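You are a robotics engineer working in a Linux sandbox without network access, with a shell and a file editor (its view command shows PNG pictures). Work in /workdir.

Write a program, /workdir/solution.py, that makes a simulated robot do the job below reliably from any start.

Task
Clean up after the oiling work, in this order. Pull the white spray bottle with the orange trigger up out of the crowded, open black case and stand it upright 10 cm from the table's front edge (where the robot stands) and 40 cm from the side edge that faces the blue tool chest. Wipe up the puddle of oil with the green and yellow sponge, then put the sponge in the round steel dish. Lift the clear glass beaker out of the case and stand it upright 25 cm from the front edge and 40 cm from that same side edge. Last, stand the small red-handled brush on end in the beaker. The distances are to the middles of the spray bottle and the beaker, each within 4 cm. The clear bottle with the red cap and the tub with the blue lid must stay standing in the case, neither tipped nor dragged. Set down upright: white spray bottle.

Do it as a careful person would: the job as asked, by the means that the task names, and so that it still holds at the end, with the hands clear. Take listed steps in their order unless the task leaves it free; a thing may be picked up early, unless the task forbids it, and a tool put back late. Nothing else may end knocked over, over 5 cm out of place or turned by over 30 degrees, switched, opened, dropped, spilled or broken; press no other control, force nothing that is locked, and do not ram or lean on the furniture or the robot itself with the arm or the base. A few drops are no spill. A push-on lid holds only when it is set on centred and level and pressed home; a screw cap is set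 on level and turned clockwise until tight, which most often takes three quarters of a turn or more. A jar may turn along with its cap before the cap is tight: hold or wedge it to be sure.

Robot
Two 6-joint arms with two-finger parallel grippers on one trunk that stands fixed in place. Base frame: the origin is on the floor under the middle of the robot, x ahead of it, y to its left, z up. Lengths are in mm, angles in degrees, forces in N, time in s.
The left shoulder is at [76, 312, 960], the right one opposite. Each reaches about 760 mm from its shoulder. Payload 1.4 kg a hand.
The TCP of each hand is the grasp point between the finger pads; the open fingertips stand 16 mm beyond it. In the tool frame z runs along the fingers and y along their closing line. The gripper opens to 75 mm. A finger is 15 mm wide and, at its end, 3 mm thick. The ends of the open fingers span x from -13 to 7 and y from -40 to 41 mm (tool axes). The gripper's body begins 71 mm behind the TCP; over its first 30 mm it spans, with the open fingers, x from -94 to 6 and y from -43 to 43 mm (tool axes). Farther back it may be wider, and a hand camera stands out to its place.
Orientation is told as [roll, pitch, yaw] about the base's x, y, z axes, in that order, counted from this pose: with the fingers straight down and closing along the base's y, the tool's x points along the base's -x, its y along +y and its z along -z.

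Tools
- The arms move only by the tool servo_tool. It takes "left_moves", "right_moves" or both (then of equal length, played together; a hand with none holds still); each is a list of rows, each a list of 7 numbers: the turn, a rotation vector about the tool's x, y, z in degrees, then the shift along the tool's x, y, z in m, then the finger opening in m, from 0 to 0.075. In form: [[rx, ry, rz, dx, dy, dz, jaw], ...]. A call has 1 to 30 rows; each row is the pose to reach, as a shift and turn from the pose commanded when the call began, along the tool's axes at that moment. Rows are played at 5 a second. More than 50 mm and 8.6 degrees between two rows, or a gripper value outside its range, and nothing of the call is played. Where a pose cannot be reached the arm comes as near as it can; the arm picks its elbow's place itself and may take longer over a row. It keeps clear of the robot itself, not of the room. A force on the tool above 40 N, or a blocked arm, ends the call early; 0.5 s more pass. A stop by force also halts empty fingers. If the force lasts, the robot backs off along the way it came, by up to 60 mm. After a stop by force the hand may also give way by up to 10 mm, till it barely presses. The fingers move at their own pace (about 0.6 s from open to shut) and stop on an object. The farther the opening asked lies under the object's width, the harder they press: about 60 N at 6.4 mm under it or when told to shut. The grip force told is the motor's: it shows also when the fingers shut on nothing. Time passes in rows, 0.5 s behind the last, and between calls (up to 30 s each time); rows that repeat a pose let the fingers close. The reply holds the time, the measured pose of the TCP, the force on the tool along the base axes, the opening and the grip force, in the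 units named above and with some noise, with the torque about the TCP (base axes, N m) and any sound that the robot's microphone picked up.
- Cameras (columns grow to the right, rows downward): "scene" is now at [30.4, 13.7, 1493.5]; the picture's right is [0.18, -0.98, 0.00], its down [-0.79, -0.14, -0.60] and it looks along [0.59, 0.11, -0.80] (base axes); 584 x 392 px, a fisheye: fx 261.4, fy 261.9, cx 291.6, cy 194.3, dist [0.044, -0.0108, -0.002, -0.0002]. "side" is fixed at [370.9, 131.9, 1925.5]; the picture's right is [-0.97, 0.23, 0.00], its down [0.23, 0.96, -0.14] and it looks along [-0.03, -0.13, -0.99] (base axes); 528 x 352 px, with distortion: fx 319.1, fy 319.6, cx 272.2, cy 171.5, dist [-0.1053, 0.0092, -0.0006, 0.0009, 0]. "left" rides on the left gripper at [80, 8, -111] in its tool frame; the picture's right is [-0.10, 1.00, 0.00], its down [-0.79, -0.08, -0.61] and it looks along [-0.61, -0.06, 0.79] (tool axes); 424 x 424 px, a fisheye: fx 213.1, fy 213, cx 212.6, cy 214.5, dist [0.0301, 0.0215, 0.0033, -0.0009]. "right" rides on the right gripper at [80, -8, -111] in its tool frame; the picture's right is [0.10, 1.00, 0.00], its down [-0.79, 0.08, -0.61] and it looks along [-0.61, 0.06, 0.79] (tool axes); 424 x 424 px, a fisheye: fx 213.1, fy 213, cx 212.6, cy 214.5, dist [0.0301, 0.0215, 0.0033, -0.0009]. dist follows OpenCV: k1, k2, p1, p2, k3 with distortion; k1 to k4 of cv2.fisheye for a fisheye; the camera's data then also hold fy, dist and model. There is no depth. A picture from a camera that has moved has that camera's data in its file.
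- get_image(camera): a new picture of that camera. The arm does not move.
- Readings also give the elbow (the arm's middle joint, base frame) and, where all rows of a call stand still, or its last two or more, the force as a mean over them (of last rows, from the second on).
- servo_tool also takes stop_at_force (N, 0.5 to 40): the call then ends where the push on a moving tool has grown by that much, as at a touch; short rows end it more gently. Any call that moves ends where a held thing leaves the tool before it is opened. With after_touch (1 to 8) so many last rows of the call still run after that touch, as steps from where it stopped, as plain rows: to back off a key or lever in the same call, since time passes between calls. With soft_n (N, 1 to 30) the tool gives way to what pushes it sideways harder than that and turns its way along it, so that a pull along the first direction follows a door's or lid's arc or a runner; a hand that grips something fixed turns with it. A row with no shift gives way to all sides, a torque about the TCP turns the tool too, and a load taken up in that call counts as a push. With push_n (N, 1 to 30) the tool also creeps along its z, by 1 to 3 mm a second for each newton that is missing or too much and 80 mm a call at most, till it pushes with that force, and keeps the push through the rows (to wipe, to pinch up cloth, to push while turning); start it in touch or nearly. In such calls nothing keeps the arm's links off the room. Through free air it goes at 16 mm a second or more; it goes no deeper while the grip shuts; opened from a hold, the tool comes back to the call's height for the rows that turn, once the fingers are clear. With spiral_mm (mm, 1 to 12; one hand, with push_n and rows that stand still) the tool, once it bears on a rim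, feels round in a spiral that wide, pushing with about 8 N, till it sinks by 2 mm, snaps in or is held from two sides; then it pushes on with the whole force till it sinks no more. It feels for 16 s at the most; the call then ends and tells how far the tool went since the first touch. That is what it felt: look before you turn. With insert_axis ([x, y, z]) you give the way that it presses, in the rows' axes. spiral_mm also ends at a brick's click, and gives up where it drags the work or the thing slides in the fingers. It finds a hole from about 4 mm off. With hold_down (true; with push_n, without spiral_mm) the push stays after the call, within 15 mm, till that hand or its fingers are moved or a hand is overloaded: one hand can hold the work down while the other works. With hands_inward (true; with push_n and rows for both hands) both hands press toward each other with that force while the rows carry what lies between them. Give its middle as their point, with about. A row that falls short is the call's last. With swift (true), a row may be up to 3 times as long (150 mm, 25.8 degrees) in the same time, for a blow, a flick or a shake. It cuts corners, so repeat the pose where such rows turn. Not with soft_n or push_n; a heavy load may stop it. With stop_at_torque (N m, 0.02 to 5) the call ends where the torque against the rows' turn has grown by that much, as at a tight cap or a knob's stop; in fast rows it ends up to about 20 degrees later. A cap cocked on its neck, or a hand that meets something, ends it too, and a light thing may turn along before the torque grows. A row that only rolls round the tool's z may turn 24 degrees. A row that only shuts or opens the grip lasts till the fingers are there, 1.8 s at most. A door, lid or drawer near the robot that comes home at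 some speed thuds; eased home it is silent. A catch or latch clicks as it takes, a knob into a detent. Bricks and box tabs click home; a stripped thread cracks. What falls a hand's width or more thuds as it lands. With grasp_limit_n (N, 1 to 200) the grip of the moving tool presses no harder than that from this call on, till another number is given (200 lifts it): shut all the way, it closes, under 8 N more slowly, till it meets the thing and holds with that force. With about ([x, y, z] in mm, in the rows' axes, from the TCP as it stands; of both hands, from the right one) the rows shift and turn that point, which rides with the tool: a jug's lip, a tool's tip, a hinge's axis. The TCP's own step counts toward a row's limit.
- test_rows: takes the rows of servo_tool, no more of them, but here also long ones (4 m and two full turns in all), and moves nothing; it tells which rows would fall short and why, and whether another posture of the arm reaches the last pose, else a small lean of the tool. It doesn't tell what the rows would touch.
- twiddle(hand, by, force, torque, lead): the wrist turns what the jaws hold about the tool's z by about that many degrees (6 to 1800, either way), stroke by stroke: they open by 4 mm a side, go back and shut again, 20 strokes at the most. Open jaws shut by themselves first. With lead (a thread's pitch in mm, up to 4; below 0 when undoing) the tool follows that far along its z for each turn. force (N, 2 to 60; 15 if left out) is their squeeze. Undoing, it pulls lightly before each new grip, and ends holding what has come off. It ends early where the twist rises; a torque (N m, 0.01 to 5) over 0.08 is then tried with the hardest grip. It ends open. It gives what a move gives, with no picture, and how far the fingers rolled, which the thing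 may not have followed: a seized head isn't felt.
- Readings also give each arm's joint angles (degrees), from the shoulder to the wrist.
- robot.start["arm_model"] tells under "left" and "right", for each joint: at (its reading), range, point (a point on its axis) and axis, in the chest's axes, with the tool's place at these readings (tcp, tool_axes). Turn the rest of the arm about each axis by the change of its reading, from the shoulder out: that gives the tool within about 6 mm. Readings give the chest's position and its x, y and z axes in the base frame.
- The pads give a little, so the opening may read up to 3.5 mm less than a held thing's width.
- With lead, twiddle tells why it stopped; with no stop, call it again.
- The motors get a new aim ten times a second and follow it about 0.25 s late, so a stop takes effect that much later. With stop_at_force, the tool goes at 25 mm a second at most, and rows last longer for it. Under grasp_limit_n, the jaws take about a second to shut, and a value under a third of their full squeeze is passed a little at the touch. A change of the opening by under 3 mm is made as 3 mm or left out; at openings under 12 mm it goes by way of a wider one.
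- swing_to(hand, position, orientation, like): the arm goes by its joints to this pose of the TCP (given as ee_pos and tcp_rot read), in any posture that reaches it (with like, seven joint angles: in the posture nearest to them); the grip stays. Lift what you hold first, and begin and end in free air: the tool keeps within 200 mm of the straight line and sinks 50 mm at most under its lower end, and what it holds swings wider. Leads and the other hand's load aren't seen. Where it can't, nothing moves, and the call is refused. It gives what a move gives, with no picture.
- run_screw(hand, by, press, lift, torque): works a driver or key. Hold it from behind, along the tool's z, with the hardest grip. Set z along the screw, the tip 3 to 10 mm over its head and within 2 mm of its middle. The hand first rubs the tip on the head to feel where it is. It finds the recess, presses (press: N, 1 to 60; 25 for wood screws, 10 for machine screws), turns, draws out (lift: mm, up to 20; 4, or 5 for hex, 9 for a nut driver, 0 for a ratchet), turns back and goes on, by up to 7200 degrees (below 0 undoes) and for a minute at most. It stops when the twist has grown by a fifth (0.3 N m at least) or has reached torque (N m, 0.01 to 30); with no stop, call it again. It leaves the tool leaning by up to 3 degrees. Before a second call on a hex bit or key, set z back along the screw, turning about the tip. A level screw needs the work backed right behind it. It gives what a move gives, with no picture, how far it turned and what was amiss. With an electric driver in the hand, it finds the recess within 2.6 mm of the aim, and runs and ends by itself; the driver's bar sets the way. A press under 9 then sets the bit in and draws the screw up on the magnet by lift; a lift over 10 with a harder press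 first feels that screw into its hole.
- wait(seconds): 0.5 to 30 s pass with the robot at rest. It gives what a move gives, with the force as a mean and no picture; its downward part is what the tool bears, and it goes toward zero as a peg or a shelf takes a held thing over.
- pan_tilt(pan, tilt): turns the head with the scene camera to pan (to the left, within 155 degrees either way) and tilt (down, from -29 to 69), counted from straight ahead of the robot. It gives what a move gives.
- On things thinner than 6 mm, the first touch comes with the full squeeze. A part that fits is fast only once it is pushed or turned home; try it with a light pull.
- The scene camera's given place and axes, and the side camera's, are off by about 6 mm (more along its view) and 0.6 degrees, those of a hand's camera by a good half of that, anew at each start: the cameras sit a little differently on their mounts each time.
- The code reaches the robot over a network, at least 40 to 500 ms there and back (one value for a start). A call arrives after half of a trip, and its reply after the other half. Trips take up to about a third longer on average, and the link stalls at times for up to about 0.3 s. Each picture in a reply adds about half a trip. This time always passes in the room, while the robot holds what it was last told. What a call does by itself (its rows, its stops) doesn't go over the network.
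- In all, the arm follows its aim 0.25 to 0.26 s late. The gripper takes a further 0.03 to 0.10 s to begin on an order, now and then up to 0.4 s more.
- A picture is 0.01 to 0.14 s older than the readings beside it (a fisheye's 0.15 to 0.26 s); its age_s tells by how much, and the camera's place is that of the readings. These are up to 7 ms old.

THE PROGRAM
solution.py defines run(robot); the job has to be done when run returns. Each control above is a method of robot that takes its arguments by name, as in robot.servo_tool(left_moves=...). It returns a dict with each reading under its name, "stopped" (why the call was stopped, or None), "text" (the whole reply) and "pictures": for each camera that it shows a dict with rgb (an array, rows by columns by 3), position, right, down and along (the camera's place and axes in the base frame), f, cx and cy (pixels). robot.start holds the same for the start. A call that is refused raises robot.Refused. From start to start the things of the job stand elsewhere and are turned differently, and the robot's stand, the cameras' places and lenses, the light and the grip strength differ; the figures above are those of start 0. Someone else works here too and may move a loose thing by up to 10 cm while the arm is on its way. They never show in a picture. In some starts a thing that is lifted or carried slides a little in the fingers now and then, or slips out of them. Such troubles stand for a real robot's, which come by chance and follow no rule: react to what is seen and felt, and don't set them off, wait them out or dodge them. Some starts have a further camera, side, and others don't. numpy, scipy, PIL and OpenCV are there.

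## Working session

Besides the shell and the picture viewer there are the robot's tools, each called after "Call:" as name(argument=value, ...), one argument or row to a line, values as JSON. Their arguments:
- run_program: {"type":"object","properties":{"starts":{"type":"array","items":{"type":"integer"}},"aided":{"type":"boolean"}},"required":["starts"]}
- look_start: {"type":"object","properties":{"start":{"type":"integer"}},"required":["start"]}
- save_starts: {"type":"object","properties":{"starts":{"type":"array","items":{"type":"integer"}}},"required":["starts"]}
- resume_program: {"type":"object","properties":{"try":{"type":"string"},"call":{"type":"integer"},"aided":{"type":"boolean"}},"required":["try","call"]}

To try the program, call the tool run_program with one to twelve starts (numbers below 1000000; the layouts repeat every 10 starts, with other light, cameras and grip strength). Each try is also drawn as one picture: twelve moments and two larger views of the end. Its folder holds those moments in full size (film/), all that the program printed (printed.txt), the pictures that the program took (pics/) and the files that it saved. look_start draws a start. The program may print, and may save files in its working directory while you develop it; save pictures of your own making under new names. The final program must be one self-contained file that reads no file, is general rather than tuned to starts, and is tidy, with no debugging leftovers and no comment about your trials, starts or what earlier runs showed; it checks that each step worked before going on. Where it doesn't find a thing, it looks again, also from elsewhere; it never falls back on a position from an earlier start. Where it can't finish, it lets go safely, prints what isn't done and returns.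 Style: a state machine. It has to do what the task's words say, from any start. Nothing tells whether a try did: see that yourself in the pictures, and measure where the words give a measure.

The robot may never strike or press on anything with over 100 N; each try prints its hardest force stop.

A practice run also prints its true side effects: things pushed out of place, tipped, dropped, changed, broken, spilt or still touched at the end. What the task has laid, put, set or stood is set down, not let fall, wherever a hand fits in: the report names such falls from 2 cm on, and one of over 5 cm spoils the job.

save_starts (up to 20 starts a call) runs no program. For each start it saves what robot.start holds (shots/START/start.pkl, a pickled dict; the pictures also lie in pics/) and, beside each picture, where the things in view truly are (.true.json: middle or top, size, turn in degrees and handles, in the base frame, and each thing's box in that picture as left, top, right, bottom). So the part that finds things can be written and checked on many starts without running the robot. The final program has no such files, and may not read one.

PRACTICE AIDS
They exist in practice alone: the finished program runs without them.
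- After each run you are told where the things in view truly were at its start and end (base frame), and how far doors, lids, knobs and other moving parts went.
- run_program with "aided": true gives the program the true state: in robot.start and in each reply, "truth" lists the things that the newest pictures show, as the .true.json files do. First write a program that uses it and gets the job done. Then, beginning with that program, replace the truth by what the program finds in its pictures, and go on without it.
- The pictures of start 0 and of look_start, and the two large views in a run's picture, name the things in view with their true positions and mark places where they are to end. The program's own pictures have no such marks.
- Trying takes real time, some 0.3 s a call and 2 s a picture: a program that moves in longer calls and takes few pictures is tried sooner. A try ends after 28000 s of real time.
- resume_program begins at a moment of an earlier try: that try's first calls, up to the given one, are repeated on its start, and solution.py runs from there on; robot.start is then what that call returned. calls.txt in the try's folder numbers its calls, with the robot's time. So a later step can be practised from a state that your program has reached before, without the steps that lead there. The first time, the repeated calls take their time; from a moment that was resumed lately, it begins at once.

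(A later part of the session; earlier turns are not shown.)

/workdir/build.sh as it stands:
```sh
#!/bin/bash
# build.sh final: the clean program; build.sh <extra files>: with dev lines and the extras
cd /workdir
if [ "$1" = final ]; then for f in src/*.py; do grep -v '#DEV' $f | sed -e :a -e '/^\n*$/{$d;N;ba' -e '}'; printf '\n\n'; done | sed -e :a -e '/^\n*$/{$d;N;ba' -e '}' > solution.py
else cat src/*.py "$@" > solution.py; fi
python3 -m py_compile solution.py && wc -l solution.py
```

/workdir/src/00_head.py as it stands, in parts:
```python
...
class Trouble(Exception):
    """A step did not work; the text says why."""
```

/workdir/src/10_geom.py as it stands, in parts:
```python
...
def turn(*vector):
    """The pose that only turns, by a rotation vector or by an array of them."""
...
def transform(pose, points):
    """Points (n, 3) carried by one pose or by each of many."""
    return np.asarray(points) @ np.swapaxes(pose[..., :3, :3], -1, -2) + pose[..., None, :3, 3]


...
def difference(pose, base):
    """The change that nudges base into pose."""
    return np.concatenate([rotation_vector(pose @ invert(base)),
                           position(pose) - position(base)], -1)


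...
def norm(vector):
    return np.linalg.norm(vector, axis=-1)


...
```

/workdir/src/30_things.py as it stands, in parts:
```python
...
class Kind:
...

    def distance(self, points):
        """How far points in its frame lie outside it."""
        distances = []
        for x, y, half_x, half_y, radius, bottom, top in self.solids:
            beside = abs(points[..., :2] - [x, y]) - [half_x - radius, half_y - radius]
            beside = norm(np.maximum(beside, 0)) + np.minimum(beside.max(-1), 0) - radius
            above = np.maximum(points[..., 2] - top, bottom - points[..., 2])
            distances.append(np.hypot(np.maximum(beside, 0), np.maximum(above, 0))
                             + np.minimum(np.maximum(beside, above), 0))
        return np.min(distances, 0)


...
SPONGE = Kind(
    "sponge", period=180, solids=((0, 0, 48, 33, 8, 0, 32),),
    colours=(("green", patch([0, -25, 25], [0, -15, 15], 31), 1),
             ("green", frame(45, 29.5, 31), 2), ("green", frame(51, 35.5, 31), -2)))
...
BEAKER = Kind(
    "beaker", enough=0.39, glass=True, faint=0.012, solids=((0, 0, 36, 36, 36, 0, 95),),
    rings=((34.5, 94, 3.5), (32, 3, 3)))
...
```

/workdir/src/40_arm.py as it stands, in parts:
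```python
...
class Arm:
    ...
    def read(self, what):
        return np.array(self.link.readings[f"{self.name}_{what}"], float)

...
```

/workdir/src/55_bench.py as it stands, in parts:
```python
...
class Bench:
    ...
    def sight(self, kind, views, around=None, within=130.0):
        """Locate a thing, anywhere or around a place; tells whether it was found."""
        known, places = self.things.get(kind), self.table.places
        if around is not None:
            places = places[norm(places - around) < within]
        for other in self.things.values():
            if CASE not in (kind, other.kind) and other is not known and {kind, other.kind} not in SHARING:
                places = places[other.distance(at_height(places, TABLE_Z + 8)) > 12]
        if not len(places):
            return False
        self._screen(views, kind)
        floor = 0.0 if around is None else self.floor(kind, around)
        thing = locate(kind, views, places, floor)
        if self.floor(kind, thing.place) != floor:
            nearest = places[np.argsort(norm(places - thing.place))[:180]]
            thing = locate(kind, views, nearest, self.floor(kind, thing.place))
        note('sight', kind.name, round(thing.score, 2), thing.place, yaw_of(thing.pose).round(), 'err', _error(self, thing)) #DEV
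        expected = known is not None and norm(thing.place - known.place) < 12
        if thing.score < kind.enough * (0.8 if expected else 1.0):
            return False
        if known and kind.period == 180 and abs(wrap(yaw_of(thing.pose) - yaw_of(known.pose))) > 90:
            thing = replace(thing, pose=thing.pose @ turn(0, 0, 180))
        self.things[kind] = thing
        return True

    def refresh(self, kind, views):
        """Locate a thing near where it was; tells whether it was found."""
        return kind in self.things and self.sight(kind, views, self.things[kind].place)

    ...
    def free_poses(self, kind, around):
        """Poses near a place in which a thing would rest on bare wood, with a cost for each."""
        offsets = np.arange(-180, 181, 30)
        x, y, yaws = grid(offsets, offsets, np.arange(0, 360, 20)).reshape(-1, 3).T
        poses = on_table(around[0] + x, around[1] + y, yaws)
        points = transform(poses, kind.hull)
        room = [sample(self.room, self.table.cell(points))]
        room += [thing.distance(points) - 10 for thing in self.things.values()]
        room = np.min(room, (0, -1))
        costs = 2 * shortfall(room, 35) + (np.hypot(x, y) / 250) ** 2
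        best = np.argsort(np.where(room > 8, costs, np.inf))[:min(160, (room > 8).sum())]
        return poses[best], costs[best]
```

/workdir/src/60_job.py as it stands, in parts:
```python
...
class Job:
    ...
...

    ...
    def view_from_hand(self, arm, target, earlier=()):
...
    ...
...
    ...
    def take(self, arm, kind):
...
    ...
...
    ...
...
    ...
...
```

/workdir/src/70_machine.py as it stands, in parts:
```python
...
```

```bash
    lift: float
    drop: float


def grips(stances, leans):
    """Grips for each (yaw, place, cost) at each lean; the place turns with the yaw."""
    choices = list(itertools.product(stances, leans))
    poses = [turn(0, 0, yaw) @ tool_pose(place, 0, lean) @ shift(4, 0, 0)
             for (yaw, place, _), lean in choices]
    return np.array(poses), np.array([cost + (lean / 45) ** 2 for (*_, cost), lean in choices])


HANDLING = {
    SPRAY: Handling(*grips([(yaw, (0, 0, 208), 0) for yaw in (0, 180)], range(-30, 31, 10)),
                    jaw=54, force=60, widths=(15, 30), hover=60, lift=45, drop=45),
    SPONGE: Handling(*grips([(yaw, (x, 0, 26), -x / 40) for yaw in (0, 180) for x in (0, -18)],
                            range(-20, 46, 5)),
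                     jaw=OPEN, force=12, widths=(25, 69), hover=65, lift=45, drop=50),
    BEAKER: Handling(*grips([(yaw, (0, y, 86), 0) for yaw in range(0, 360, 15) for y in (-34, 34)],
                            range(-20, 31, 10)),
                     jaw=36, force=30, widths=(1.5, 12), hover=75, lift=45, drop=45),
    BRUSH: Handling(*grips([(0, (-54, 0, 18), 0), (180, (54, 0, 18), 0)], range(-40, 41, 10)),
                    jaw=55, force=45, widths=(12, 28), hover=60, lift=45, drop=110),
}
REGRASP_COST = 2.0
SEARCH_SPOTS = ((150, 150), (350, 150), (150, 400), (350, 400), (150, 650), (350, 650))


class Job:
    """The two arms at the bench, and what they can do there."""

    def __init__(self, robot):
        self.link = Link(robot)
        self.left, self.right = self.arms = Arm(self.link, "left"), Arm(self.link, "right")
        self.bench = None
        self.variety = 0.0
        self.random = np.random.default_rng(0)

    def cheapest(self, costs, complaint):
        """The index of the least cost; after troubles, nearly as good choices get their turn."""
        if not np.isfinite(costs).any():
            raise Trouble(complaint)
        return (costs + self.variety * self.random.random(costs.shape)).argmin()

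    # ---- moving

    def other(self, arm):
        return self.left if arm is self.right else self.right

    def planner(self, arm, without=(), **options):
        things = [thing for kind, thing in self.bench.things.items() if kind not in without]
        return Planner(arm, self.other(arm), things, **{"load": arm.load, **options})

    def travel(self, arm, pose):
        arm.sweep(self.planner(arm).way_to_posture(arm.solve(pose)[0]), step=24 if arm.load else 36)
        arm.settle(pose, 3)

    def park(self, arm):
        if abs(arm.joints - arm.parked).max() > 6:
            arm.sweep(self.planner(arm).way_to_posture(arm.parked))

    def rise(self, arm, height):
        """Go up, leaning outwards about the load's foot or the fingers where the wrist asks for it."""
        foot = transform(arm.pose, arm.load.points)[:, 2].min() if arm.load else arm.pose[2, 3]
        arm.creep(arm.eased(raised(arm.pose, height), arm.pose[2, 3] - foot), 17, 4)

    # ---- seeing

    def survey(self, pan):
        """Clear the head camera's sight and find the table and the things on it."""
        self.link.call("pan_tilt", pan=pan, tilt=58)
        for arm in self.arms:
            if abs(arm.joints - arm.parked).max() > 6:
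                x, y, z = position(arm.pose)
                arm.follow(tool_pose([x, y, max(z + 40, 1000)], 0, 20))
                arm.sweep(np.linspace(arm.joints, arm.parked, 20))
        self.bench = Bench([self.link.picture("scene") for _ in range(2)])

    def overview(self):
        """A picture from the head, with both arms out of its way."""
        for arm in self.arms:
            self.park(arm)
        return self.link.picture("scene")

    def view_from_hand(self, arm, target, earlier=()):
        """A picture of a point, clear of tall things and from a side that earlier views lack."""
        azimuth = arm.chain.azimuth(target)
        choices = list(itertools.product(range(-90, 91, 15), (0, 15, 30, 45), (130, 180, 230)))
        aside = -100 if arm.load else -25
        poses = np.array([tool_pose(target, azimuth + yaw, lean) @ shift(aside, 0, -back)
                          for yaw, lean, back in choices])
        costs = self.planner(arm).rate(poses, room=60 if arm.calibration.fixes else 120, working=False)
        costs += [(yaw / 150) ** 2 + (lean / 60) ** 2 + ((back - 200) / 120) ** 2
                  for yaw, lean, back in choices]
        cameras = transform(poses, HAND_BALLS[-3:-2, :3])
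        for view in earlier:
            costs += 3 * shortfall(norm(cameras[:, 0] - position(view.pose)), 250)
        sight_lines = target + np.linspace(0, 1, 12)[:, None] * (cameras - target)
        for thing in self.bench.things.values():
            if thing.kind in (SPRAY, BOTTLE) and thing.distance(target) > 5:
                costs += shortfall(np.maximum(thing.distance(sight_lines).min(1), 0), 35)
        self.travel(arm, poses[self.cheapest(costs, f"the {arm.name} hand has no place to look from")])
        return arm.look(self.bench.table)

    def look_into_case(self):
        """Locate all that stands in the case, from several sides."""
        bench, views = self.bench, []
        case = bench.things[CASE]
        for _ in range(4):
            views.append(self.view_from_hand(self.left, transform(case.pose, [[0, -30, 90]])[0], views))
            missing = [kind for kind in (BOTTLE, SPRAY, TUB, BEAKER)
                       if not bench.sight(kind, views, case.place, 150)]
            if len(views) > 1 and not missing:
                return
        for kind in missing:
            self.find(self.left, kind)

    def find(self, arm, kind):
        """Look for a thing: where it was, from two sides, then all over the table."""
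        bench = self.bench

        def near_its_last_place():
            views = []
            while kind in bench.things and len(views) < 2:
                middle = transform(bench.things[kind].pose, kind.hull).mean(0)
                views.append(self.view_from_hand(arm, middle, views))
                if bench.refresh(kind, views[-1:]) or len(views) > 1 and bench.refresh(kind, views):
                    return True
            return False

        if near_its_last_place() or bench.sight(kind, [self.overview()]) and near_its_last_place():
            return
        for spot in SEARCH_SPOTS:
            place = bench.table.spot(*spot)
            if norm(place - arm.chain.points[0, :2]) < 680:
                view = self.view_from_hand(arm, at_height(place, TABLE_Z + 60))
                if bench.sight(kind, [view], place, 220) and near_its_last_place():
                    return
        raise Trouble(f"the {kind.name} is nowhere in sight")

    # ---- choosing grips and places

    def rate_grips(self, arm, kind, poses, chosen=np.s_[:]):
        """How awkward it is to take a thing at each of these poses with each of its grips."""
        handling = HANDLING[kind]
        inside = kind is SPONGE and self.bench.in_place(kind)
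        planner = self.planner(arm, (kind, DISH) if inside else (kind,), jaw=handling.jaw, load=None)
        tools = poses[..., None, :, :] @ handling.grips[chosen]
        return handling.costs[chosen] + planner.rate(tools) + planner.rate(raised(tools, 28))

    def rate_goals(self, arm, kind, grip, near=None):
        """The poses in which a thing may end, and how awkward each is with this grip."""
        handling = HANDLING[kind]
        goals, costs = self.bench.goals(kind)
        planner = self.planner(arm, (kind, DISH) if kind is SPONGE else (kind,), jaw=handling.jaw, load=None)
        tools = goals @ grip
        costs = costs + planner.rate(tools, near=near) + planner.rate(raised(tools, handling.drop - 18))
        if kind is BRUSH:
            costs += planner.rate(tools @ shift(0, 0, -45))
        return goals, costs

    def choose_grip(self, arm, kind):
        """The grip with which a thing is best taken and brought to its goal, if need be in two goes."""
        handling, pose = HANDLING[kind], self.bench.things[kind].pose
        costs = self.rate_grips(arm, kind, pose)
        totals = costs + REGRASP_COST + 1
        for index in np.argsort(costs):
            if costs[index] < totals.min() + self.variety:
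                grip = handling.grips[index]
                onward = self.rate_goals(arm, kind, grip, arm.solve(pose @ grip)[0])[1].min()
                totals[index] = min(totals[index], costs[index] + onward)
        index = self.cheapest(totals, f"the {arm.name} hand has no grip for the {kind.name}")
        note('grip', kind.name, costs[index].round(2), totals[index].round(2), handling.grips[index][:3].ravel()) #DEV
        return handling.grips[index]

    def choose_rest(self, arm):
        """A free pose for the load from which a better grip brings it to its goal, and its cost."""
        kind, grip = arm.load.kind, arm.load.grip
        handling = HANDLING[kind]
        onward = np.array([self.rate_goals(arm, kind, other)[1].min() for other in handling.grips])
        chosen = np.argsort(onward + handling.costs)[:8]
        rests, costs = self.bench.free_poses(kind, position(arm.pose @ invert(grip))[:2])
        if not len(rests):
            raise Trouble(f"there is no free place for the {kind.name}")
        planner = self.planner(arm, jaw=handling.jaw, load=None)
        costs = costs + planner.rate(rests @ grip, near=arm.joints) + planner.rate(raised(rests @ grip, 28))
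        costs += (self.rate_grips(arm, kind, rests, chosen) + onward[chosen]).min(1)
        index = self.cheapest(costs, f"the {arm.name} hand cannot bring the {kind.name} to its place")
        note('rest', costs[index].round(2), position(rests[index]), yaw_of(rests[index])) #DEV
        return rests[index]

    # ---- taking and setting down

    def holds(self, arm):
        least, most = HANDLING[arm.load.kind].widths
        return least < arm.read("finger_gap") < most

    def check_hold(self, arm):
        if not self.holds(arm):
            raise Trouble(f"the {arm.load.kind.name} is not between the fingers")

    def take(self, arm, kind):
        """Go over a thing, look until it keeps its place, grasp it and lift it."""
        bench, handling = self.bench, HANDLING[kind]
        for _ in range(4):
            expected = bench.things[kind]
            grip = self.choose_grip(arm, kind)
            self.travel(arm, arm.eased(raised(expected.pose @ grip, handling.hover), 0))
            if not bench.refresh(kind, [arm.look(bench.table)]):
                raise Trouble(f"the {kind.name} is not where it was")
            change = difference(bench.things[kind].pose, expected.pose)
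            if norm(change[3:]) < 15 and abs(change[2]) < 12:
                break
        else:
            raise Trouble(f"the {kind.name} does not keep its place")
        pose = bench.things[kind].pose @ grip
        arm.jaw = handling.jaw
        arm.settle(arm.eased(raised(pose, 40), 0), 1.2)
        arm.creep(pose)
        note('settled', difference(arm.pose, pose), arm.read('ft_force')) #DEV
        arm.load = Load(kind, invert(bench.things.pop(kind).pose) @ arm.pose)
        arm.set_jaw(0, grasp_limit_n=handling.force)
        note('shut', difference(arm.pose, pose), arm.read('ft_force'), arm.read('finger_gap'), arm.read('finger_force')) #DEV
        self.check_hold(arm)
        self.rise(arm, handling.lift)
        self.check_hold(arm)

    def carry(self, arm, pose, height):
        """Bring the load over a pose; what may topple stays upright and low on the way."""
        tool = pose @ arm.load.grip
        above = arm.eased(raised(tool, height), tool[2, 3] - TABLE_Z)
        if arm.load.kind in SPOTS:
            arm.sweep(self.planner(arm).level_way(above), step=20)
            arm.settle(above, 3)
        else:
            self.travel(arm, above)
        self.check_hold(arm)

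    def touch_down(self, arm, pose):
        """Lower the load until it bears on something; tells how far over this pose that is."""
        start = arm.pose
        height, lag = start[2, 3] - pose[2, 3], 0.0
        foot = pose[2, 3] - TABLE_Z
        arm.settle(arm.eased(raised(pose, height), foot))
        while lag < np.clip(height - 6, 7, 22) and height > -25:
            depth = np.clip(height - 12, 5, 14)
            arm.follow(arm.eased(raised(pose, height - depth), foot), step=5)
            sunk = height - (arm.pose[2, 3] - pose[2, 3])
            height -= sunk
            lag = lag + depth - sunk if sunk < 0.45 * depth else 0.0
        note('down', round(lag, 1), difference(arm.pose, pose), arm.read('ft_force')) #DEV
        if abs(height) > 22:
            arm.creep(start, 17, 4)
            raise Trouble(f"the {arm.load.kind.name} does not come to rest at the right height")
        return height

    def let_go(self, arm):
        """Open the fingers and withdraw them, noting where the load was left."""
        kind = arm.load.kind
        pose = arm.pose @ invert(arm.load.grip)
        arm.load = None
        middle = transform(pose, kind.hull).mean(0)[:2]
        if kind is BRUSH and abs(pose[2, 0]) > 0.7 and norm(middle - self.bench.target(kind)) < 40:
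            kind, pose = UPRIGHT_BRUSH, self.bench.things[BEAKER].pose
        place = position(pose)[:2]
        self.bench.things[kind] = Thing(kind, raised(on_table(*place, yaw_of(pose)),
                                                     self.bench.floor(kind, place)))
        if kind is UPRIGHT_BRUSH:
            arm.set_jaw(HANDLING[BRUSH].jaw)
            arm.creep(arm.pose @ shift(0, 0, -45), 20, 4)
        else:
            arm.set_jaw(HANDLING[kind].jaw)
            self.rise(arm, HANDLING[kind].hover)
        arm.jaw = OPEN

    def set_down(self, arm, pose):
        self.touch_down(arm, pose @ arm.load.grip)
        self.check_hold(arm)
        self.let_go(arm)

    def set_aside(self, arm):
        """Set the load down on bare wood, turned so that it can be taken with a better grip."""
        rest = self.choose_rest(arm)
        self.carry(arm, rest, HANDLING[arm.load.kind].lift)
        arm.look(self.bench.table)
        self.set_down(arm, rest)

    def deliver(self, arm):
        """Set the load down where it belongs; False, with nothing done, if the grip is unfit."""
        bench, kind = self.bench, arm.load.kind
        for _ in range(4):
            goals, costs = self.rate_goals(arm, kind, arm.load.grip, arm.joints)
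            note('goal', kind.name, costs.min().round(2)) #DEV
            if costs.min() > REGRASP_COST + 2:
                return False
            goal, expected = goals[self.cheapest(costs, "")], bench.target(kind)
            self.carry(arm, goal, HANDLING[kind].drop)
            self.aim(arm)
            change = bench.target(kind) - expected
            if norm(change) < 15:
                self.set_down(arm, shift(*change, 0) @ goal)
                return True
        raise Trouble(f"the place for the {kind.name} does not keep still")

    def aim(self, arm):
        """Look again before the load goes down: at the table and at what it is to go into."""
        bench, kind = self.bench, arm.load.kind
        views = [arm.look(bench.table)]
        if kind is BRUSH:
            observer = self.other(arm)
            views = [self.view_from_hand(observer, position(bench.things[BEAKER].pose) + 95 * UP)]
            self.link.picture('scene') #DEV
            self.park(observer)
        if kind in CONTAINERS and not bench.refresh(CONTAINERS[kind], views):
            raise Trouble(f"the {CONTAINERS[kind].name} is not where it was")
        if kind is BRUSH and not bench.in_place(BEAKER):
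            raise Trouble("the beaker has left its place")

    def bring(self, arm, kind):
        """Take a thing, unless it is in the hand, and set it down where it belongs."""
        for _ in range(3):
            if not arm.load:
                self.take(arm, kind)
            if self.deliver(arm):
                return
            self.set_aside(arm)
        raise Trouble(f"no grip brings the {kind.name} to its place")

    # ---- wiping

    def wiping_path(self, arm, oil):
        """The tool's poses on a zigzag of the sponge over these places."""
        planner, paths, costs = self.planner(arm), [], []
        for yaw in range(0, 360, 15):
            axes = on_table(*oil.mean(0)[:2], yaw)
            local = transform(invert(axes), oil)[:, :2]
            middle = (local.max(0) + local.min(0)) / 2
            half = np.maximum(np.ptp(local, axis=0) / 2 + 12 - [44, 28], 20)
            lanes = np.linspace(-half[1], half[1], 2 + int(half[1] / 18))
            corners = [(x * (-1) ** lane, y) for lane, y in enumerate(lanes) for x in (half[0], -half[0])]
            # Each corner may be drawn in towards the middle where something stands in its way.
            drawn_in = np.array(corners)[:, None] * np.linspace(1, 0, 8)[:, None] + middle
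            tools = axes @ shift(at_height(drawn_in, 0)) @ arm.load.grip
            ratings = planner.rate(tools, room=28, near=arm.joints) + np.linspace(0, 4, 8)
            paths.append(tools[np.arange(len(corners)), ratings.argmin(1)])
            costs.append(ratings.min(1).mean())
        note('wipe', np.min(costs).round(2)) #DEV
        return paths[self.cheapest(np.array(costs), "the sponge cannot get at the oil")]

    def wipe(self, arm, oil):
        """Wipe once over these places with the sponge in the hand."""
        path = self.wiping_path(arm, oil)
        self.travel(arm, raised(path[0], 40))
        self.check_hold(arm)
        for corner in raised(path[1:], self.touch_down(arm, path[0]) + 3):
            arm.creep(corner, 22, 8)
        self.rise(arm, 45)
        self.check_hold(arm)

    def look_for_oil(self, arm):
        """The places in and round the puddle that still show oil."""
        bench, views = self.bench, []
        for _ in range(3):
            views.append(self.view_from_hand(arm, bench.table.CELLS[bench.puddle > 0].mean(0), views))
            oil = bench.oil_left(views[-1])
            if oil is not None:
                return oil
        raise Trouble("the place of the puddle is hidden")


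E
cat > src/70_machine.py <<'E'
# ------------------------------------------------------------------ the state machine

class State(enum.Enum):
    SURVEY = "find the table and the things on it"
    SCAN_CASE = "find the things in the case"
    SPRAY = "stand the spray bottle at its place"
    WIPE = "wipe up the oil"
    SPONGE = "put the sponge in the dish"
    BEAKER = "stand the beaker at its place"
    BRUSH = "stand the brush in the beaker"
    INSPECT = "check that all of it still holds"
    RECOVER = "get clear after a trouble"
    GIVE_UP = "let go safely"
    END = "end"


STEPS = list(State)[:list(State).index(State.RECOVER)]
ATTEMPTS = 6


class Machine:
    """Works through the steps in their order; a step counts as done once it is seen to be."""

    def __init__(self, robot):
        self.job = Job(robot)
        self.due = set(STEPS)
        self.failures = Counter()
        self.inspections = 0

    def run(self):
        state = State.SURVEY
        while state is not State.END:
            self.job.variety = 0.3 * self.failures[state]
            note('STATE', state.name, round(self.job.link.readings['t'])) #DEV
            try:
                getattr(self, state.name.lower())()
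                self.due.discard(state)
                state = State.END if state is State.GIVE_UP else self.next_step()
            except Trouble as trouble:
                print(f"Trying to {state.value}: {trouble}.")
                note('TROUBLE', trouble) #DEV
                state = self.after_trouble(state)
        for step in sorted(self.due, key=STEPS.index):
            print(f"Not done: {step.value}.")

    def next_step(self):
        return next((step for step in STEPS if step in self.due), State.END)

    def after_trouble(self, state):
        self.failures[state] += 1
        if state is State.GIVE_UP:
            return State.END if self.failures[state] >= 2 else State.GIVE_UP
        return State.RECOVER if self.failures[state] < ATTEMPTS else State.GIVE_UP

    def survey(self):
        self.job.survey(pan=(0, -10, 10)[self.failures[State.SURVEY] % 3])

    def scan_case(self):
        self.job.look_into_case()

    def _stand(self, kind):
        job, arm = self.job, self.job.left
        job.park(job.right)
        if not arm.load and (kind is BEAKER or self.failures[State.SPRAY] or self.inspections):
            job.find(arm, kind)
        if not job.bench.in_place(kind):
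            job.bring(arm, kind)
            self._confirm(arm, kind)

    def _confirm(self, arm, kind):
        job = self.job
        if not job.bench.refresh(kind, [arm.look(job.bench.table)]):
            job.find(arm, kind)
        if not job.bench.in_place(kind):
            raise Trouble(f"the {kind.name} is not where it belongs")

    def spray(self):
        self._stand(SPRAY)

    def wipe(self):
        job, arm = self.job, self.job.right
        job.park(job.left)
        if DISH not in job.bench.things:
            job.find(arm, DISH)
        oil = job.look_for_oil(arm)
        if len(oil):
            self.due.add(State.SPONGE)
            if not arm.load:
                job.find(arm, SPONGE)
                job.take(arm, SPONGE)
            oil = job.bench.table.CELLS[job.bench.puddle > 0]
        for _ in range(4):
            if not len(oil):
                return
            job.wipe(arm, oil)
            oil = job.look_for_oil(arm)
        if len(oil):
            raise Trouble("oil is left on the table")

    def sponge(self):
        job, arm = self.job, self.job.right
        job.park(job.left)
        if self.failures[State.SPONGE] or not arm.load:
            job.find(arm, DISH)
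        if not arm.load:
            job.find(arm, SPONGE)
        if not job.bench.in_place(SPONGE):
            job.bring(arm, SPONGE)
            self._confirm(arm, SPONGE)

    def beaker(self):
        self._stand(BEAKER)

    def brush(self):
        job, arm, bench = self.job, self.job.right, self.job.bench
        job.park(job.left)
        if UPRIGHT_BRUSH not in bench.things:
            if not bench.in_place(BEAKER):
                if arm.load:
                    job.set_aside(arm)
                self.due.add(State.BEAKER)
                return self.failures.update([State.BRUSH])
            if not arm.load:
                job.find(arm, BRUSH)
            job.bring(arm, BRUSH)
        views = [job.overview()]
        views.append(job.view_from_hand(job.left, position(bench.things[BEAKER].pose) + 90 * UP))
        if not bench.refresh(BEAKER, views[1:]):
            job.find(job.left, BEAKER)
        if not bench.brush_stands(views):
            bench.things.pop(UPRIGHT_BRUSH, None)
            raise Trouble("the brush does not stand in the beaker")

    def inspect(self):
        job, bench = self.job, self.job.bench
        views = [job.overview()]
        self.inspections += 1
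        if self.inspections > 1:
            return
        bench.refresh(DISH, views)
        for kind, step in ((SPRAY, State.SPRAY), (SPONGE, State.SPONGE)):
            if not (bench.refresh(kind, views) and bench.in_place(kind)):
                self.due.add(step)
        oil = bench.oil_left(views[0])
        if oil is None or len(oil):
            self.due.add(State.WIPE)
        if self.due != {State.INSPECT}:
            raise Trouble("a closer look is needed")

    def recover(self):
        job = self.job
        if job.bench is None:
            return
        for arm in job.arms:
            if arm.load and not job.holds(arm):
                job.let_go(arm)
            elif job.planner(arm).clearance(arm.joints) < 10:
                job.rise(arm, 30 if arm.load else 60)
            if not arm.load:
                arm.jaw = OPEN

    def give_up(self):
        job = self.job
        if job.bench is None:
            return
        self.recover()
        for arm in job.arms:
            if arm.load:
                job.set_aside(arm)
            job.park(arm)


def run(robot):
    Machine(robot).run()
E
python3 - <<'E'
p='/workdir/dev/wrap.py'; s=open(p).read()
s=s.replace("p=_true_pose(job,thing.kind)","p=_true_pose(job,thing.kind) if thing.kind in _NAMES else None")
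open(p,'w').write(s)
p='/workdir/dev/fake.py'; s=open(p).read()
s=s.replace("job.table=tb","job.bench=b=Bench.__new__(Bench); b.table=tb; b.things={}; job.things=b.things; job.table=tb; b.room=(np.clip(transform(invert(tb.corner),tb.CELLS)[...,:2].min(-1),0,None)*(tb.CELLS[...,0]<tb.corner[0,3]+290)).astype(np.float32)")
open(p,'w').write(s)
E
cat > dev/t_plan.py <<'E'
from fake import *
import lib
def nt(*a): print('     ',*a)
lib.__dict__['note']=nt
for s in map(int,sys.argv[1:]):
    job=fake_job(s); L,R=job.arms; print('layout',s)
    for arm,kind in ((L,SPRAY),(R,SPONGE),(L,BEAKER),(R,BRUSH)):
        t0=time.time()
        try:
          for _ in range(3):
            g=job.choose_grip(arm,kind); P=job.things.pop(kind).pose; arm.load=Load(kind,g); arm.jaw=0
            set_joints(job,arm,arm.solve(arm.eased(raised(P@g,45),g[2,3]))[0])
            goals,c=job.rate_goals(arm,kind,g,arm.joints)
            if c.min()>REGRASP_COST+2:
                r=job.choose_rest(arm); job.things[kind]=Thing(kind,r); arm.load=None; continue
            T=goals[c.argmin()]@g; above=arm.eased(raised(T,HANDLING[kind].drop),T[2,3]-740); q,m=arm.solve(above); print('      goal',c.min().round(2),q.round(),m.round(),'tool z',T[:3,2],'x',T[:3,0])
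            job.planner(arm).level_way(above) if kind in SPOTS else job.planner(arm).way_to_posture(q); break
        except Trouble as t: print('TROUBLE',t)
        arm.load=None; arm.jaw=75; set_joints(job,arm,arm.parked)
        if kind is not BRUSH: placed(job,kind)
        print('      %.1fs'%(time.time()-t0))
E
cd dev; export OMP_NUM_THREADS=1 OPENBLAS_NUM_THREADS=1; (python3 t_plan.py 6 7 9 > /tmp/a.txt 2>&1 & python3 t_plan.py 4 8 > /tmp/b.txt 2>&1; wait); cat /tmp/a.txt /tmp/b.txt | cut -c1-150
```

```text
layout 6
      grip spray bottle 0.3 0.45 [  0.9  -0.   -0.3   3.8  -0.   -1.    0.   -0.   -0.3   0.   -0.9 206.6]
      goal 0.14 [ 41.  37.  53.  74.  79. -32.] 14.0 tool z [ 0.1 -0.3 -0.9] x [-0.2  0.9 -0.3]
      way 2 len 227 lack 3.9 gap 16.6 margin 8.8
      0.9s
      grip sponge 0.44 1.9 [-0.9  0.   0.5 -3.5  0.   1.   0.   0.  -0.5  0.  -0.9 24. ]
      goal 1.46 [-3. 73. 35. 27. 88. -2.] 15.0 tool z [ 0.7  0.  -0.7] x [-0.7  0.  -0.7]
      way 1 len 294 lack 0.0 gap 6.8 margin 14.8
      2.3s
      grip beaker 0.61 0.83 [  0.    1.   -0.  -34.    0.9  -0.   -0.5   3.5  -0.5   0.   -0.9  84. ]
      goal 0.2 [ 33.  55.  52.  46.  77. -24.] 32.0 tool z [ 0.2 -0.4 -0.9] x [-0.4  0.8 -0.5]
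      way 5 len 224 lack 5.5 gap 10.8 margin 32.0
      2.1s
      grip brush 0.73 2.86 [ -0.9   0.    0.5 -57.5   0.    1.    0.    0.   -0.5   0.   -0.9  16. ]
      goal 2.13 [ 13.  51.  57.  51.  32. 115.] 3.0 tool z [ 0.   0.9 -0.5] x [0.  0.5 0.9]
      way 3 len 357 lack 0.0 gap 19.1 margin 3.0
      1.2s
layout 7
      grip spray bottle 0.63 0.8 [  0.9  -0.   -0.3   3.8  -0.   -1.    0.   -0.   -0.3   0.   -0.9 206.6]
      goal 0.17 [ 32.  42.  45.  79.  77. -41.] 9.0 tool z [ 0.1 -0.3 -0.9] x [-0.2  0.9 -0.3]
      way 3 len 228 lack 3.4 gap 16.6 margin 6.7
      1.1s
      grip sponge 0.44 0.73 [-0.9  0.   0.5 -3.5  0.   1.   0.   0.  -0.5  0.  -0.9 24. ]
      goal 0.28 [  5.  66.  40.  45. 100.  17.] 20.0 tool z [ 0.5 -0.1 -0.9] x [-0.8  0.2 -0.5]
      way 1 len 205 lack 0.0 gap 20.0 margin 19.9
      1.6s
      grip beaker 0.44 0.65 [ -0.6  -0.7   0.4  21.6  -0.6   0.7   0.4 -26.5  -0.5   0.   -0.9  84. ]
      goal 0.18 [ 26.  64.  34.  57.  74. -30.] 14.0 tool z [ 0.3 -0.4 -0.9] x [-0.4  0.7 -0.5]
      way 4 len 192 lack 5.0 gap 19.7 margin 13.7
      1.7s
      grip brush 1.25 4.25 [  0.8  -0.   -0.6 -50.9  -0.   -1.    0.    0.   -0.6   0.   -0.8  15.4]
      rest 1.22 [ 506. -202.  740.] -100.0
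      grip brush 0.22 0.81 [  1.   -0.    0.2 -50.1  -0.   -1.   -0.    0.    0.2   0.   -1.   18.7]
      goal 0.66 [ 18.  61.  41.  18.  20. -29.] 18.0 tool z [ 0.   1.  -0.2] x [-0.  -0.2 -1. ]
      way 2 len 265 lack 1.6 gap 19.0 margin 3.4
      3.4s
layout 9
      grip spray bottle 0.14 0.28 [  1.   -0.   -0.2   3.9  -0.   -1.    0.   -0.   -0.2   0.   -1.  207.3]
      goal 0.13 [ 37.  19.  79.  76.  82. -52.] 12.0 tool z [-0.  -0.2 -1. ] x [ 0.   1.  -0.2]
      way 3 len 197 lack 5.8 gap 16.6 margin 6.9
      0.9s
      grip sponge 0.02 0.27 [ 1.  -0.   0.1  4.  -0.  -1.  -0.  -0.   0.1  0.  -1.  26.3]
      goal 0.24 [  20.   59.   53.   68.   95. -100.] 18.0 tool z [ 0.  -0.1 -1. ] x [ 0.5 -0.9  0.1]
      way 1 len 246 lack 0.0 gap 20.0 margin 13.8
      1.0s
      grip beaker 0.0 0.13 [ -0.7  -0.7   0.   21.2  -0.7   0.7   0.  -26.9  -0.    0.   -1.   86. ]
      goal 0.12 [ 32.  51.  56.  73.  90. -58.] 15.0 tool z [ 0. -0. -1.] x [-0.  1. -0.]
      way 3 len 235 lack 5.1 gap 19.7 margin 6.0
      1.5s
      grip brush 2.23 5.23 [  0.8  -0.   -0.6 -50.9  -0.   -1.    0.    0.   -0.6   0.   -0.8  15.4]
      rest 1.24 [404. -35. 740.] 180.0
      grip brush 0.06 1.23 [  1.  -0.  -0. -50.  -0.  -1.   0.   0.  -0.   0.  -1.  18.]
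      goal 1.25 [ 30.  42.  77.  -5.  32. -20.] 30.0 tool z [ 0.   1.  -0.2] x [-0.  -0.2 -1. ]
      way 2 len 277 lack 3.3 gap 17.8 margin 17.3
      3.5s
layout 4
      grip spray bottle 0.36 0.46 [  0.9  -0.   -0.3   3.8  -0.   -1.    0.   -0.   -0.3   0.   -0.9 206.6]
      goal 0.1 [ 35.  30.  63.  75.  74. -53.] 13.0 tool z [-0.  -0.3 -0.9] x [ 0.   0.9 -0.3]
      way 3 len 197 lack 5.8 gap 16.6 margin 7.4
      1.2s
      grip sponge 0.31 0.89 [ 0.9 -0.  -0.4  3.6 -0.  -1.   0.  -0.  -0.4  0.  -0.9 24.3]
      goal 0.55 [10. 62. 47. 46. 88. -5.] 27.0 tool z [ 0.4  0.1 -0.9] x [-0.9 -0.2 -0.4]
      way 0 len 285 lack 3.6 gap 20.0 margin 27.2
      1.8s
      grip beaker 0.2 0.39 [ -0.7  -0.7   0.2  21.4  -0.7   0.7   0.2 -26.7  -0.3   0.   -0.9  84.6]
      goal 0.16 [ 30.  59.  41.  62.  80. -28.] 21.0 tool z [ 0.2 -0.3 -0.9] x [-0.5  0.8 -0.3]
      way 5 len 192 lack 6.2 gap 19.7 margin 13.9
      2.0s
      grip brush 0.78 3.78 [ -0.9   0.    0.5 -57.5   0.    1.    0.    0.   -0.5   0.   -0.9  16. ]
      rest 0.72 [ 407. -158.  740.] -40.00000000000002
      grip brush 0.2 0.76 [  0.9  -0.    0.3 -50.2  -0.   -1.   -0.    0.    0.3   0.   -0.9  19.4]
      goal 0.6 [ 23.  37.  78.   6.  42. -24.] 40.0 tool z [ 0.2  0.9 -0.3] x [-0.1 -0.3 -0.9]
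      way 5 len 393 lack 6.6 gap 19.0 margin 23.2
      5.3s
layout 8
      grip spray bottle 0.36 0.46 [  0.9  -0.   -0.3   3.8  -0.   -1.    0.   -0.   -0.3   0.   -0.9 206.6]
      goal 0.1 [ 35.  30.  62.  75.  74. -53.] 13.0 tool z [-0.  -0.3 -0.9] x [ 0.   0.9 -0.3]
      way 3 len 197 lack 5.8 gap 16.6 margin 7.4
      1.0s
      grip sponge 0.31 1.66 [-0.9  0.   0.4 -3.6  0.   1.   0.   0.  -0.4  0.  -0.9 24.3]
      goal 1.38 [  4.  67.  44.  30. 102.  14.] 24.0 tool z [ 0.6 -0.2 -0.8] x [-0.7  0.2 -0.7]
      way 1 len 384 lack 0.0 gap 6.7 margin 23.6
      3.5s
      grip beaker 0.2 0.39 [ -0.7  -0.7   0.2  21.4  -0.7   0.7   0.2 -26.7  -0.3   0.   -0.9  84.6]
      goal 0.16 [ 30.  59.  41.  62.  80. -28.] 21.0 tool z [ 0.2 -0.3 -0.9] x [-0.5  0.8 -0.3]
      way 5 len 192 lack 6.2 gap 19.7 margin 13.6
      1.9s
      grip brush 0.2 3.2 [  0.9  -0.   -0.3 -50.2  -0.   -1.    0.    0.   -0.3   0.   -0.9  16.6]
      rest 0.15 [ 549. -219.  740.] -80.00000000000003
      grip brush 0.05 0.79 [  1.   -0.    0.2 -50.1  -0.   -1.   -0.    0.    0.2   0.   -1.   18.7]
      goal 0.8 [ 19.  45.  71.   2.  22. -26.] 20.0 tool z [ 0.   1.  -0.2] x [-0.  -0.2 -1. ]
      way 1 len 266 lack 0.0 gap 19.0 margin 16.4
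      4.2s
```

```bash
cd /workdir && python3 - <<'E'
def sub(p,*pairs):
    s=open(p).read()
    for a,b in pairs:
        assert a in s,(p,a); s=s.replace(a,b)
    open(p,'w').write(s)
sub('src/30_things.py',('''    def distance(self, points):
        return self.kind.distance(''','''    def agrees(self, other):
        change = difference(self.pose, other.pose)
        return norm(change[3:5]) < 14 and (not self.kind.period or abs(change[2]) < 12)

    def distance(self, points):
        return self.kind.distance('''))
sub('src/55_bench.py',('''        expected = known is not None and norm(thing.place - known.place) < 12
        if thing.score < kind.enough * (0.8 if expected else 1.0):
            return False
''',''),('''turn(0, 0, 180))
''','''turn(0, 0, 180))
        if thing.score < kind.enough * (0.8 if known and thing.agrees(known) else 1.0):
            return False
'''),("min(160,","min(300,"))
sub('src/60_job.py',('''            while kind in bench.things and len(views) < 2:
                middle = transform(bench.things[kind].pose, kind.hull).mean(0)
                views.append(self.view_from_hand(arm, middle, views))
                if bench.refresh(kind, views[-1:]) or len(views) > 1 and bench.refresh(kind, views):
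                    return True
''','''            while kind in bench.things and len(views) < 2:
                expected = bench.things[kind]
                views.append(self.view_from_hand(arm, transform(expected.pose, kind.hull).mean(0), views))
                if bench.refresh(kind, views) and (len(views) > 1 or bench.things[kind].agrees(expected)):
                    return True
'''),('''            change = difference(bench.things[kind].pose, expected.pose)
            if norm(change[3:]) < 15 and abs(change[2]) < 12:
''','''            if bench.things[kind].agrees(expected):
'''),("REGRASP_COST = 2.0","REGRASP_COST = 1.9"),("costs + REGRASP_COST + 1","costs + REGRASP_COST"),
('''    def deliver(self, arm):
        """Set the load down where it belongs; False, with nothing done, if the grip is unfit."""''','''    def deliver(self, arm, limit):
        """Set the load down where it belongs; False if that costs over a limit with this grip."""'''),
("costs.min() > REGRASP_COST + 2:","not costs.min() < limit:"),
('''        for _ in range(3):
            if not arm.load:
                self.take(arm, kind)
            if self.deliver(arm):''','''        for limit in (REGRASP_COST + 0.4, 4.0, np.inf):
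            if not arm.load:
                self.take(arm, kind)
            if self.deliver(arm, limit):'''))
sub('src/70_machine.py',('''            try:
                getattr(self, state.name.lower())()
                self.due.discard(state)
''','''            self.due.discard(state)
            try:
                getattr(self, state.name.lower())()
'''),('''        self.failures[state] += 1
''','''        self.failures[state] += 1
        if state in STEPS:
            self.due.add(state)
'''),('''        if not arm.load and (kind is BEAKER or self.failures[State.SPRAY] or self.inspections):''','''        if not arm.load:'''),
('''        oil = job.look_for_oil(arm)
        if len(oil):
            self.due.add(State.SPONGE)
            if not arm.load:
                job.find(arm, SPONGE)
                job.take(arm, SPONGE)
            oil = job.bench.table.CELLS[job.bench.puddle > 0]
        for _ in range(4):
            if not len(oil):
                return
            job.wipe(arm, oil)
            oil = job.look_for_oil(arm)
''','''        oil = job.look_for_oil(arm) if self.wiped else job.bench.table.CELLS[job.bench.puddle > 0]
        for _ in range(4):
            if not len(oil):
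                return
            if not arm.load:
                self.due.add(State.SPONGE)
                job.find(arm, SPONGE)
                job.take(arm, SPONGE)
            job.wipe(arm, oil)
            self.wiped = True
            oil = job.look_for_oil(arm)
'''),("        self.inspections = 0\n","        self.wiped = False\n        self.inspected = False\n"),
('''                self.due.add(State.BEAKER)
                return self.failures.update([State.BRUSH])
''','''                self.due |= {State.BEAKER, State.BRUSH}
                return
'''),('''        self.inspections += 1
        if self.inspections > 1:
            return
''','''        if self.inspected:
            return
        self.inspected = True
'''),('''        if self.due != {State.INSPECT}:
            raise Trouble("a closer look is needed")
''','''        if self.due:
            self.due.add(State.INSPECT)
'''))
E
./build.sh dev/wrap.py
```

```text
1802 solution.py
```

Call:
run_program(
  starts=[4,6,7,9],
  aided=true,
)

```text
start 4: the program ran to its end; ended at 513 s after 292 calls; force stops 0; side effects: none; picture: runs/012_start4/film.png
truly, at the start (base frame, mm): degreaser bottle middle [400.0, 243.0, 855.0], turned -90.0 degrees; table front top [450.0, 534.0, 740.0], turned -90.0 degrees; white spirit bottle middle [477.0, 305.0, 864.0], turned -90.0 degrees; grease tub middle [403.0, 338.0, 766.0], turned -90.0 degrees; sponge middle [349.0, -253.0, 756.0]; parts dish middle [620.0, -199.0, 761.0], turned -162.0 degrees; measuring beaker middle [476.0, 192.0, 790.0], turned -90.0 degrees; grease brush middle [557.0, -68.0, 746.0], turned 4.0 degrees; degreaser bottle trigger middle [400.0, 274.0, 923.0], turned to -0.0 degrees (shut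 0.0, open 20.0); lid middle [477.0, 305.0, 978.0], turned -90.0 degrees; zip slider middle [343.0, 365.0, 765.0], slid to 197.0 (shut 0.0, open 197.0); grease lid middle [403.0, 338.0, 788.0], turned -90.0 degrees; zip case middle [440.0, 260.0, 754.0], turned 0.0 degrees
truly, at the end (base frame, mm): degreaser bottle middle [398.0, 47.0, 852.0], turned -75.0 degrees; table front top [450.0, 534.0, 740.0], turned -90.0 degrees; white spirit bottle middle [477.0, 305.0, 864.0], turned -90.0 degrees; grease tub middle [403.0, 338.0, 766.0], turned -90.0 degrees; sponge middle [622.0, -200.0, 770.0]; parts dish middle [620.0, -199.0, 761.0], turned -162.0 degrees; measuring beaker middle [553.0, 42.0, 787.0], turned -105.0 degrees; grease brush middle [554.0, 42.0, 827.0], turned 76.0 degrees; lid middle [477.0, 305.0, 978.0], turned -90.0 degrees; grease lid middle [403.0, 338.0, 788.0], turned -90.0 degrees
truly, parts that move: degreaser bottle trigger turns from 0 (shut) to 20 (open) degrees: -0 at the start, -0 to -0 on the way, -0 at the end; zip slider slides from 0 (shut) to 197 (open) mm: 197 at the start, 197 to 197 on the way, 197 at the end; case lid turns from 0 (shut) to 170 (open) degrees: 170 at the start, 170 to 170 on the way, 170 at the end; cut-off lever turns from 0 (shut) to 26 (open) degrees: -0 at the start, -0 to -0 on the way, -0 at the end; parts scale tare button slides from 0 (shut) to 2 (open) mm: -0 at the start, -0 to -0 on the way, -0 at the end
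Trying to stand the brush in the beaker: the brush is not between the fingers.

start 6: the program ran to its end; ended at 455 s after 240 calls; force stops 0; side effects: none; picture: runs/012_start6/film.png
truly, at the start (base frame, mm): degreaser bottle middle [400.0, 193.0, 855.0], turned -90.0 degrees; table front top [450.0, 484.0, 740.0], turned -90.0 degrees; white spirit bottle middle [477.0, 255.0, 864.0], turned -90.0 degrees; grease tub middle [403.0, 288.0, 766.0], turned -90.0 degrees; sponge middle [440.0, -303.0, 756.0]; parts dish middle [735.0, -331.0, 761.0], turned -2.0 degrees; measuring beaker middle [487.0, 117.0, 790.0], turned 86.0 degrees; grease brush middle [545.0, -140.0, 746.0], turned -16.0 degrees; degreaser bottle trigger middle [400.0, 224.0, 923.0], turned to -0.0 degrees (shut 0.0, open 20.0); lid middle [477.0, 255.0, 978.0], turned -90.0 degrees; grease lid middle [403.0, 288.0, 788.0], turned -90.0 degrees; zip slider middle [343.0, 315.0, 765.0], slid to 197.0 (shut 0.0, open 197.0); zip case middle [440.0, 210.0, 754.0], turned 0.0 degrees; case lid middle [622.0, 210.0, 774.0], turned to 170.0 degrees (shut 0.0, open 170.0)
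truly, at the end (base frame, mm): degreaser bottle middle [399.0, 1.0, 852.0], turned -74.0 degrees; table front top [450.0, 484.0, 740.0], turned -90.0 degrees; white spirit bottle middle [477.0, 255.0, 864.0], turned -90.0 degrees; grease tub middle [403.0, 288.0, 766.0], turned -90.0 degrees; sponge middle [734.0, -336.0, 770.0]; parts dish middle [735.0, -331.0, 761.0], turned -2.0 degrees; measuring beaker middle [550.0, -3.0, 787.0], turned 49.0 degrees; grease brush middle [557.0, -3.0, 827.0], turned 90.0 degrees; lid middle [477.0, 255.0, 978.0], turned -90.0 degrees
truly, parts that move: degreaser bottle trigger turns from 0 (shut) to 20 (open) degrees: -0 at the start, -0 to -0 on the way, -0 at the end; zip slider slides from 0 (shut) to 197 (open) mm: 197 at the start, 197 to 197 on the way, 197 at the end; case lid turns from 0 (shut) to 170 (open) degrees: 170 at the start, 170 to 170 on the way, 170 at the end; cut-off lever turns from 0 (shut) to 26 (open) degrees: -0 at the start, -0 to -0 on the way, -0 at the end; parts scale tare button slides from 0 (shut) to 2 (open) mm: -0 at the start, -0 to -0 on the way, -0 at the end

start 7: the program ran to its end; ended at 660 s after 376 calls; force stops 0; side effects: none; picture: runs/012_start7/film.png
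truly, at the start (base frame, mm): degreaser bottle middle [450.0, 243.0, 855.0], turned -90.0 degrees; table front top [500.0, 534.0, 740.0], turned -90.0 degrees; white spirit bottle middle [527.0, 305.0, 864.0], turned -90.0 degrees; grease tub middle [453.0, 338.0, 766.0], turned -90.0 degrees; sponge middle [484.0, -319.0, 756.0]; parts dish middle [654.0, -268.0, 761.0], turned 106.0 degrees; measuring beaker middle [526.0, 192.0, 790.0], turned -90.0 degrees; grease brush middle [596.0, -112.0, 746.0], turned -157.0 degrees; degreaser bottle trigger middle [450.0, 274.0, 923.0], turned to -0.0 degrees (shut 0.0, open 20.0); lid middle [527.0, 305.0, 978.0], turned -90.0 degrees; zip slider middle [393.0, 365.0, 765.0], slid to 197.0 (shut 0.0, open 197.0); grease lid middle [453.0, 338.0, 788.0], turned -90.0 degrees; zip case middle [490.0, 260.0, 754.0], turned 0.0 degrees
truly, at the end (base frame, mm): degreaser bottle middle [447.0, 42.0, 852.0], turned -74.0 degrees; table front top [500.0, 534.0, 740.0], turned -90.0 degrees; white spirit bottle middle [527.0, 305.0, 864.0], turned -90.0 degrees; grease tub middle [453.0, 338.0, 766.0], turned -90.0 degrees; sponge middle [653.0, -266.0, 786.0]; parts dish middle [654.0, -268.0, 761.0], turned 106.0 degrees; measuring beaker middle [602.0, 42.0, 787.0], turned -100.0 degrees; grease brush middle [606.0, 43.0, 827.0], turned 91.0 degrees; lid middle [527.0, 305.0, 978.0], turned -90.0 degrees
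truly, parts that move: degreaser bottle trigger turns from 0 (shut) to 20 (open) degrees: -0 at the start, -0 to -0 on the way, -0 at the end; zip slider slides from 0 (shut) to 197 (open) mm: 197 at the start, 197 to 197 on the way, 197 at the end; case lid turns from 0 (shut) to 170 (open) degrees: 170 at the start, 170 to 170 on the way, 170 at the end; cut-off lever turns from 0 (shut) to 26 (open) degrees: -0 at the start, -0 to -0 on the way, -0 at the end
Trying to put the sponge in the dish: the sponge is nowhere in sight.
Trying to put the sponge in the dish: the sponge is nowhere in sight.
Trying to put the sponge in the dish: the sponge is nowhere in sight.
Trying to put the sponge in the dish: the sponge is nowhere in sight.
Trying to put the sponge in the dish: the sponge is nowhere in sight.
Trying to put the sponge in the dish: the sponge is nowhere in sight.
Not done: put the sponge in the dish.
Not done: check that all of it still holds.

start 9: the program ran to its end; ended at 415 s after 248 calls; force stops 0; side effects: none; picture: runs/012_start9/film.png
truly, at the start (base frame, mm): degreaser bottle middle [350.0, 293.0, 855.0], turned -90.0 degrees; table front top [400.0, 584.0, 740.0], turned -90.0 degrees; white spirit bottle middle [427.0, 355.0, 864.0], turned -90.0 degrees; grease tub middle [353.0, 388.0, 766.0], turned -90.0 degrees; sponge middle [413.0, -269.0, 756.0]; parts dish middle [553.0, -175.0, 761.0], turned 91.0 degrees; measuring beaker middle [426.0, 242.0, 790.0], turned -90.0 degrees; grease brush middle [494.0, -35.0, 746.0], turned 160.0 degrees; degreaser bottle trigger middle [350.0, 324.0, 923.0], turned to -0.0 degrees (shut 0.0, open 20.0); lid middle [427.0, 355.0, 978.0], turned -90.0 degrees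; grease lid middle [353.0, 388.0, 788.0], turned -90.0 degrees; zip case middle [390.0, 310.0, 754.0], turned 0.0 degrees; zip slider middle [293.0, 415.0, 765.0], slid to 197.0 (shut 0.0, open 197.0); case lid middle [572.0, 310.0, 774.0], turned to 170.0 degrees (shut 0.0, open 170.0)
truly, at the end (base frame, mm): degreaser bottle middle [346.0, 101.0, 852.0], turned -75.0 degrees; table front top [400.0, 584.0, 740.0], turned -90.0 degrees; white spirit bottle middle [427.0, 355.0, 864.0], turned -90.0 degrees; grease tub middle [353.0, 388.0, 766.0], turned -90.0 degrees; sponge middle [557.0, -176.0, 770.0]; parts dish middle [553.0, -175.0, 761.0], turned 91.0 degrees; measuring beaker middle [503.0, 96.0, 787.0], turned -129.0 degrees; grease brush middle [499.0, 112.0, 818.0], turned -79.0 degrees; lid middle [427.0, 355.0, 978.0], turned -90.0 degrees; grease lid middle [353.0, 388.0, 788.0], turned -90.0 degrees
truly, parts that move: degreaser bottle trigger turns from 0 (shut) to 20 (open) degrees: -0 at the start, -0 to -0 on the way, -0 at the end; zip slider slides from 0 (shut) to 197 (open) mm: 197 at the start, 197 to 197 on the way, 197 at the end; case lid turns from 0 (shut) to 170 (open) degrees: 170 at the start, 170 to 170 on the way, 170 at the end; cut-off lever turns from 0 (shut) to 26 (open) degrees: -0 at the start, -0 to -0 on the way, -0 at the end
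```

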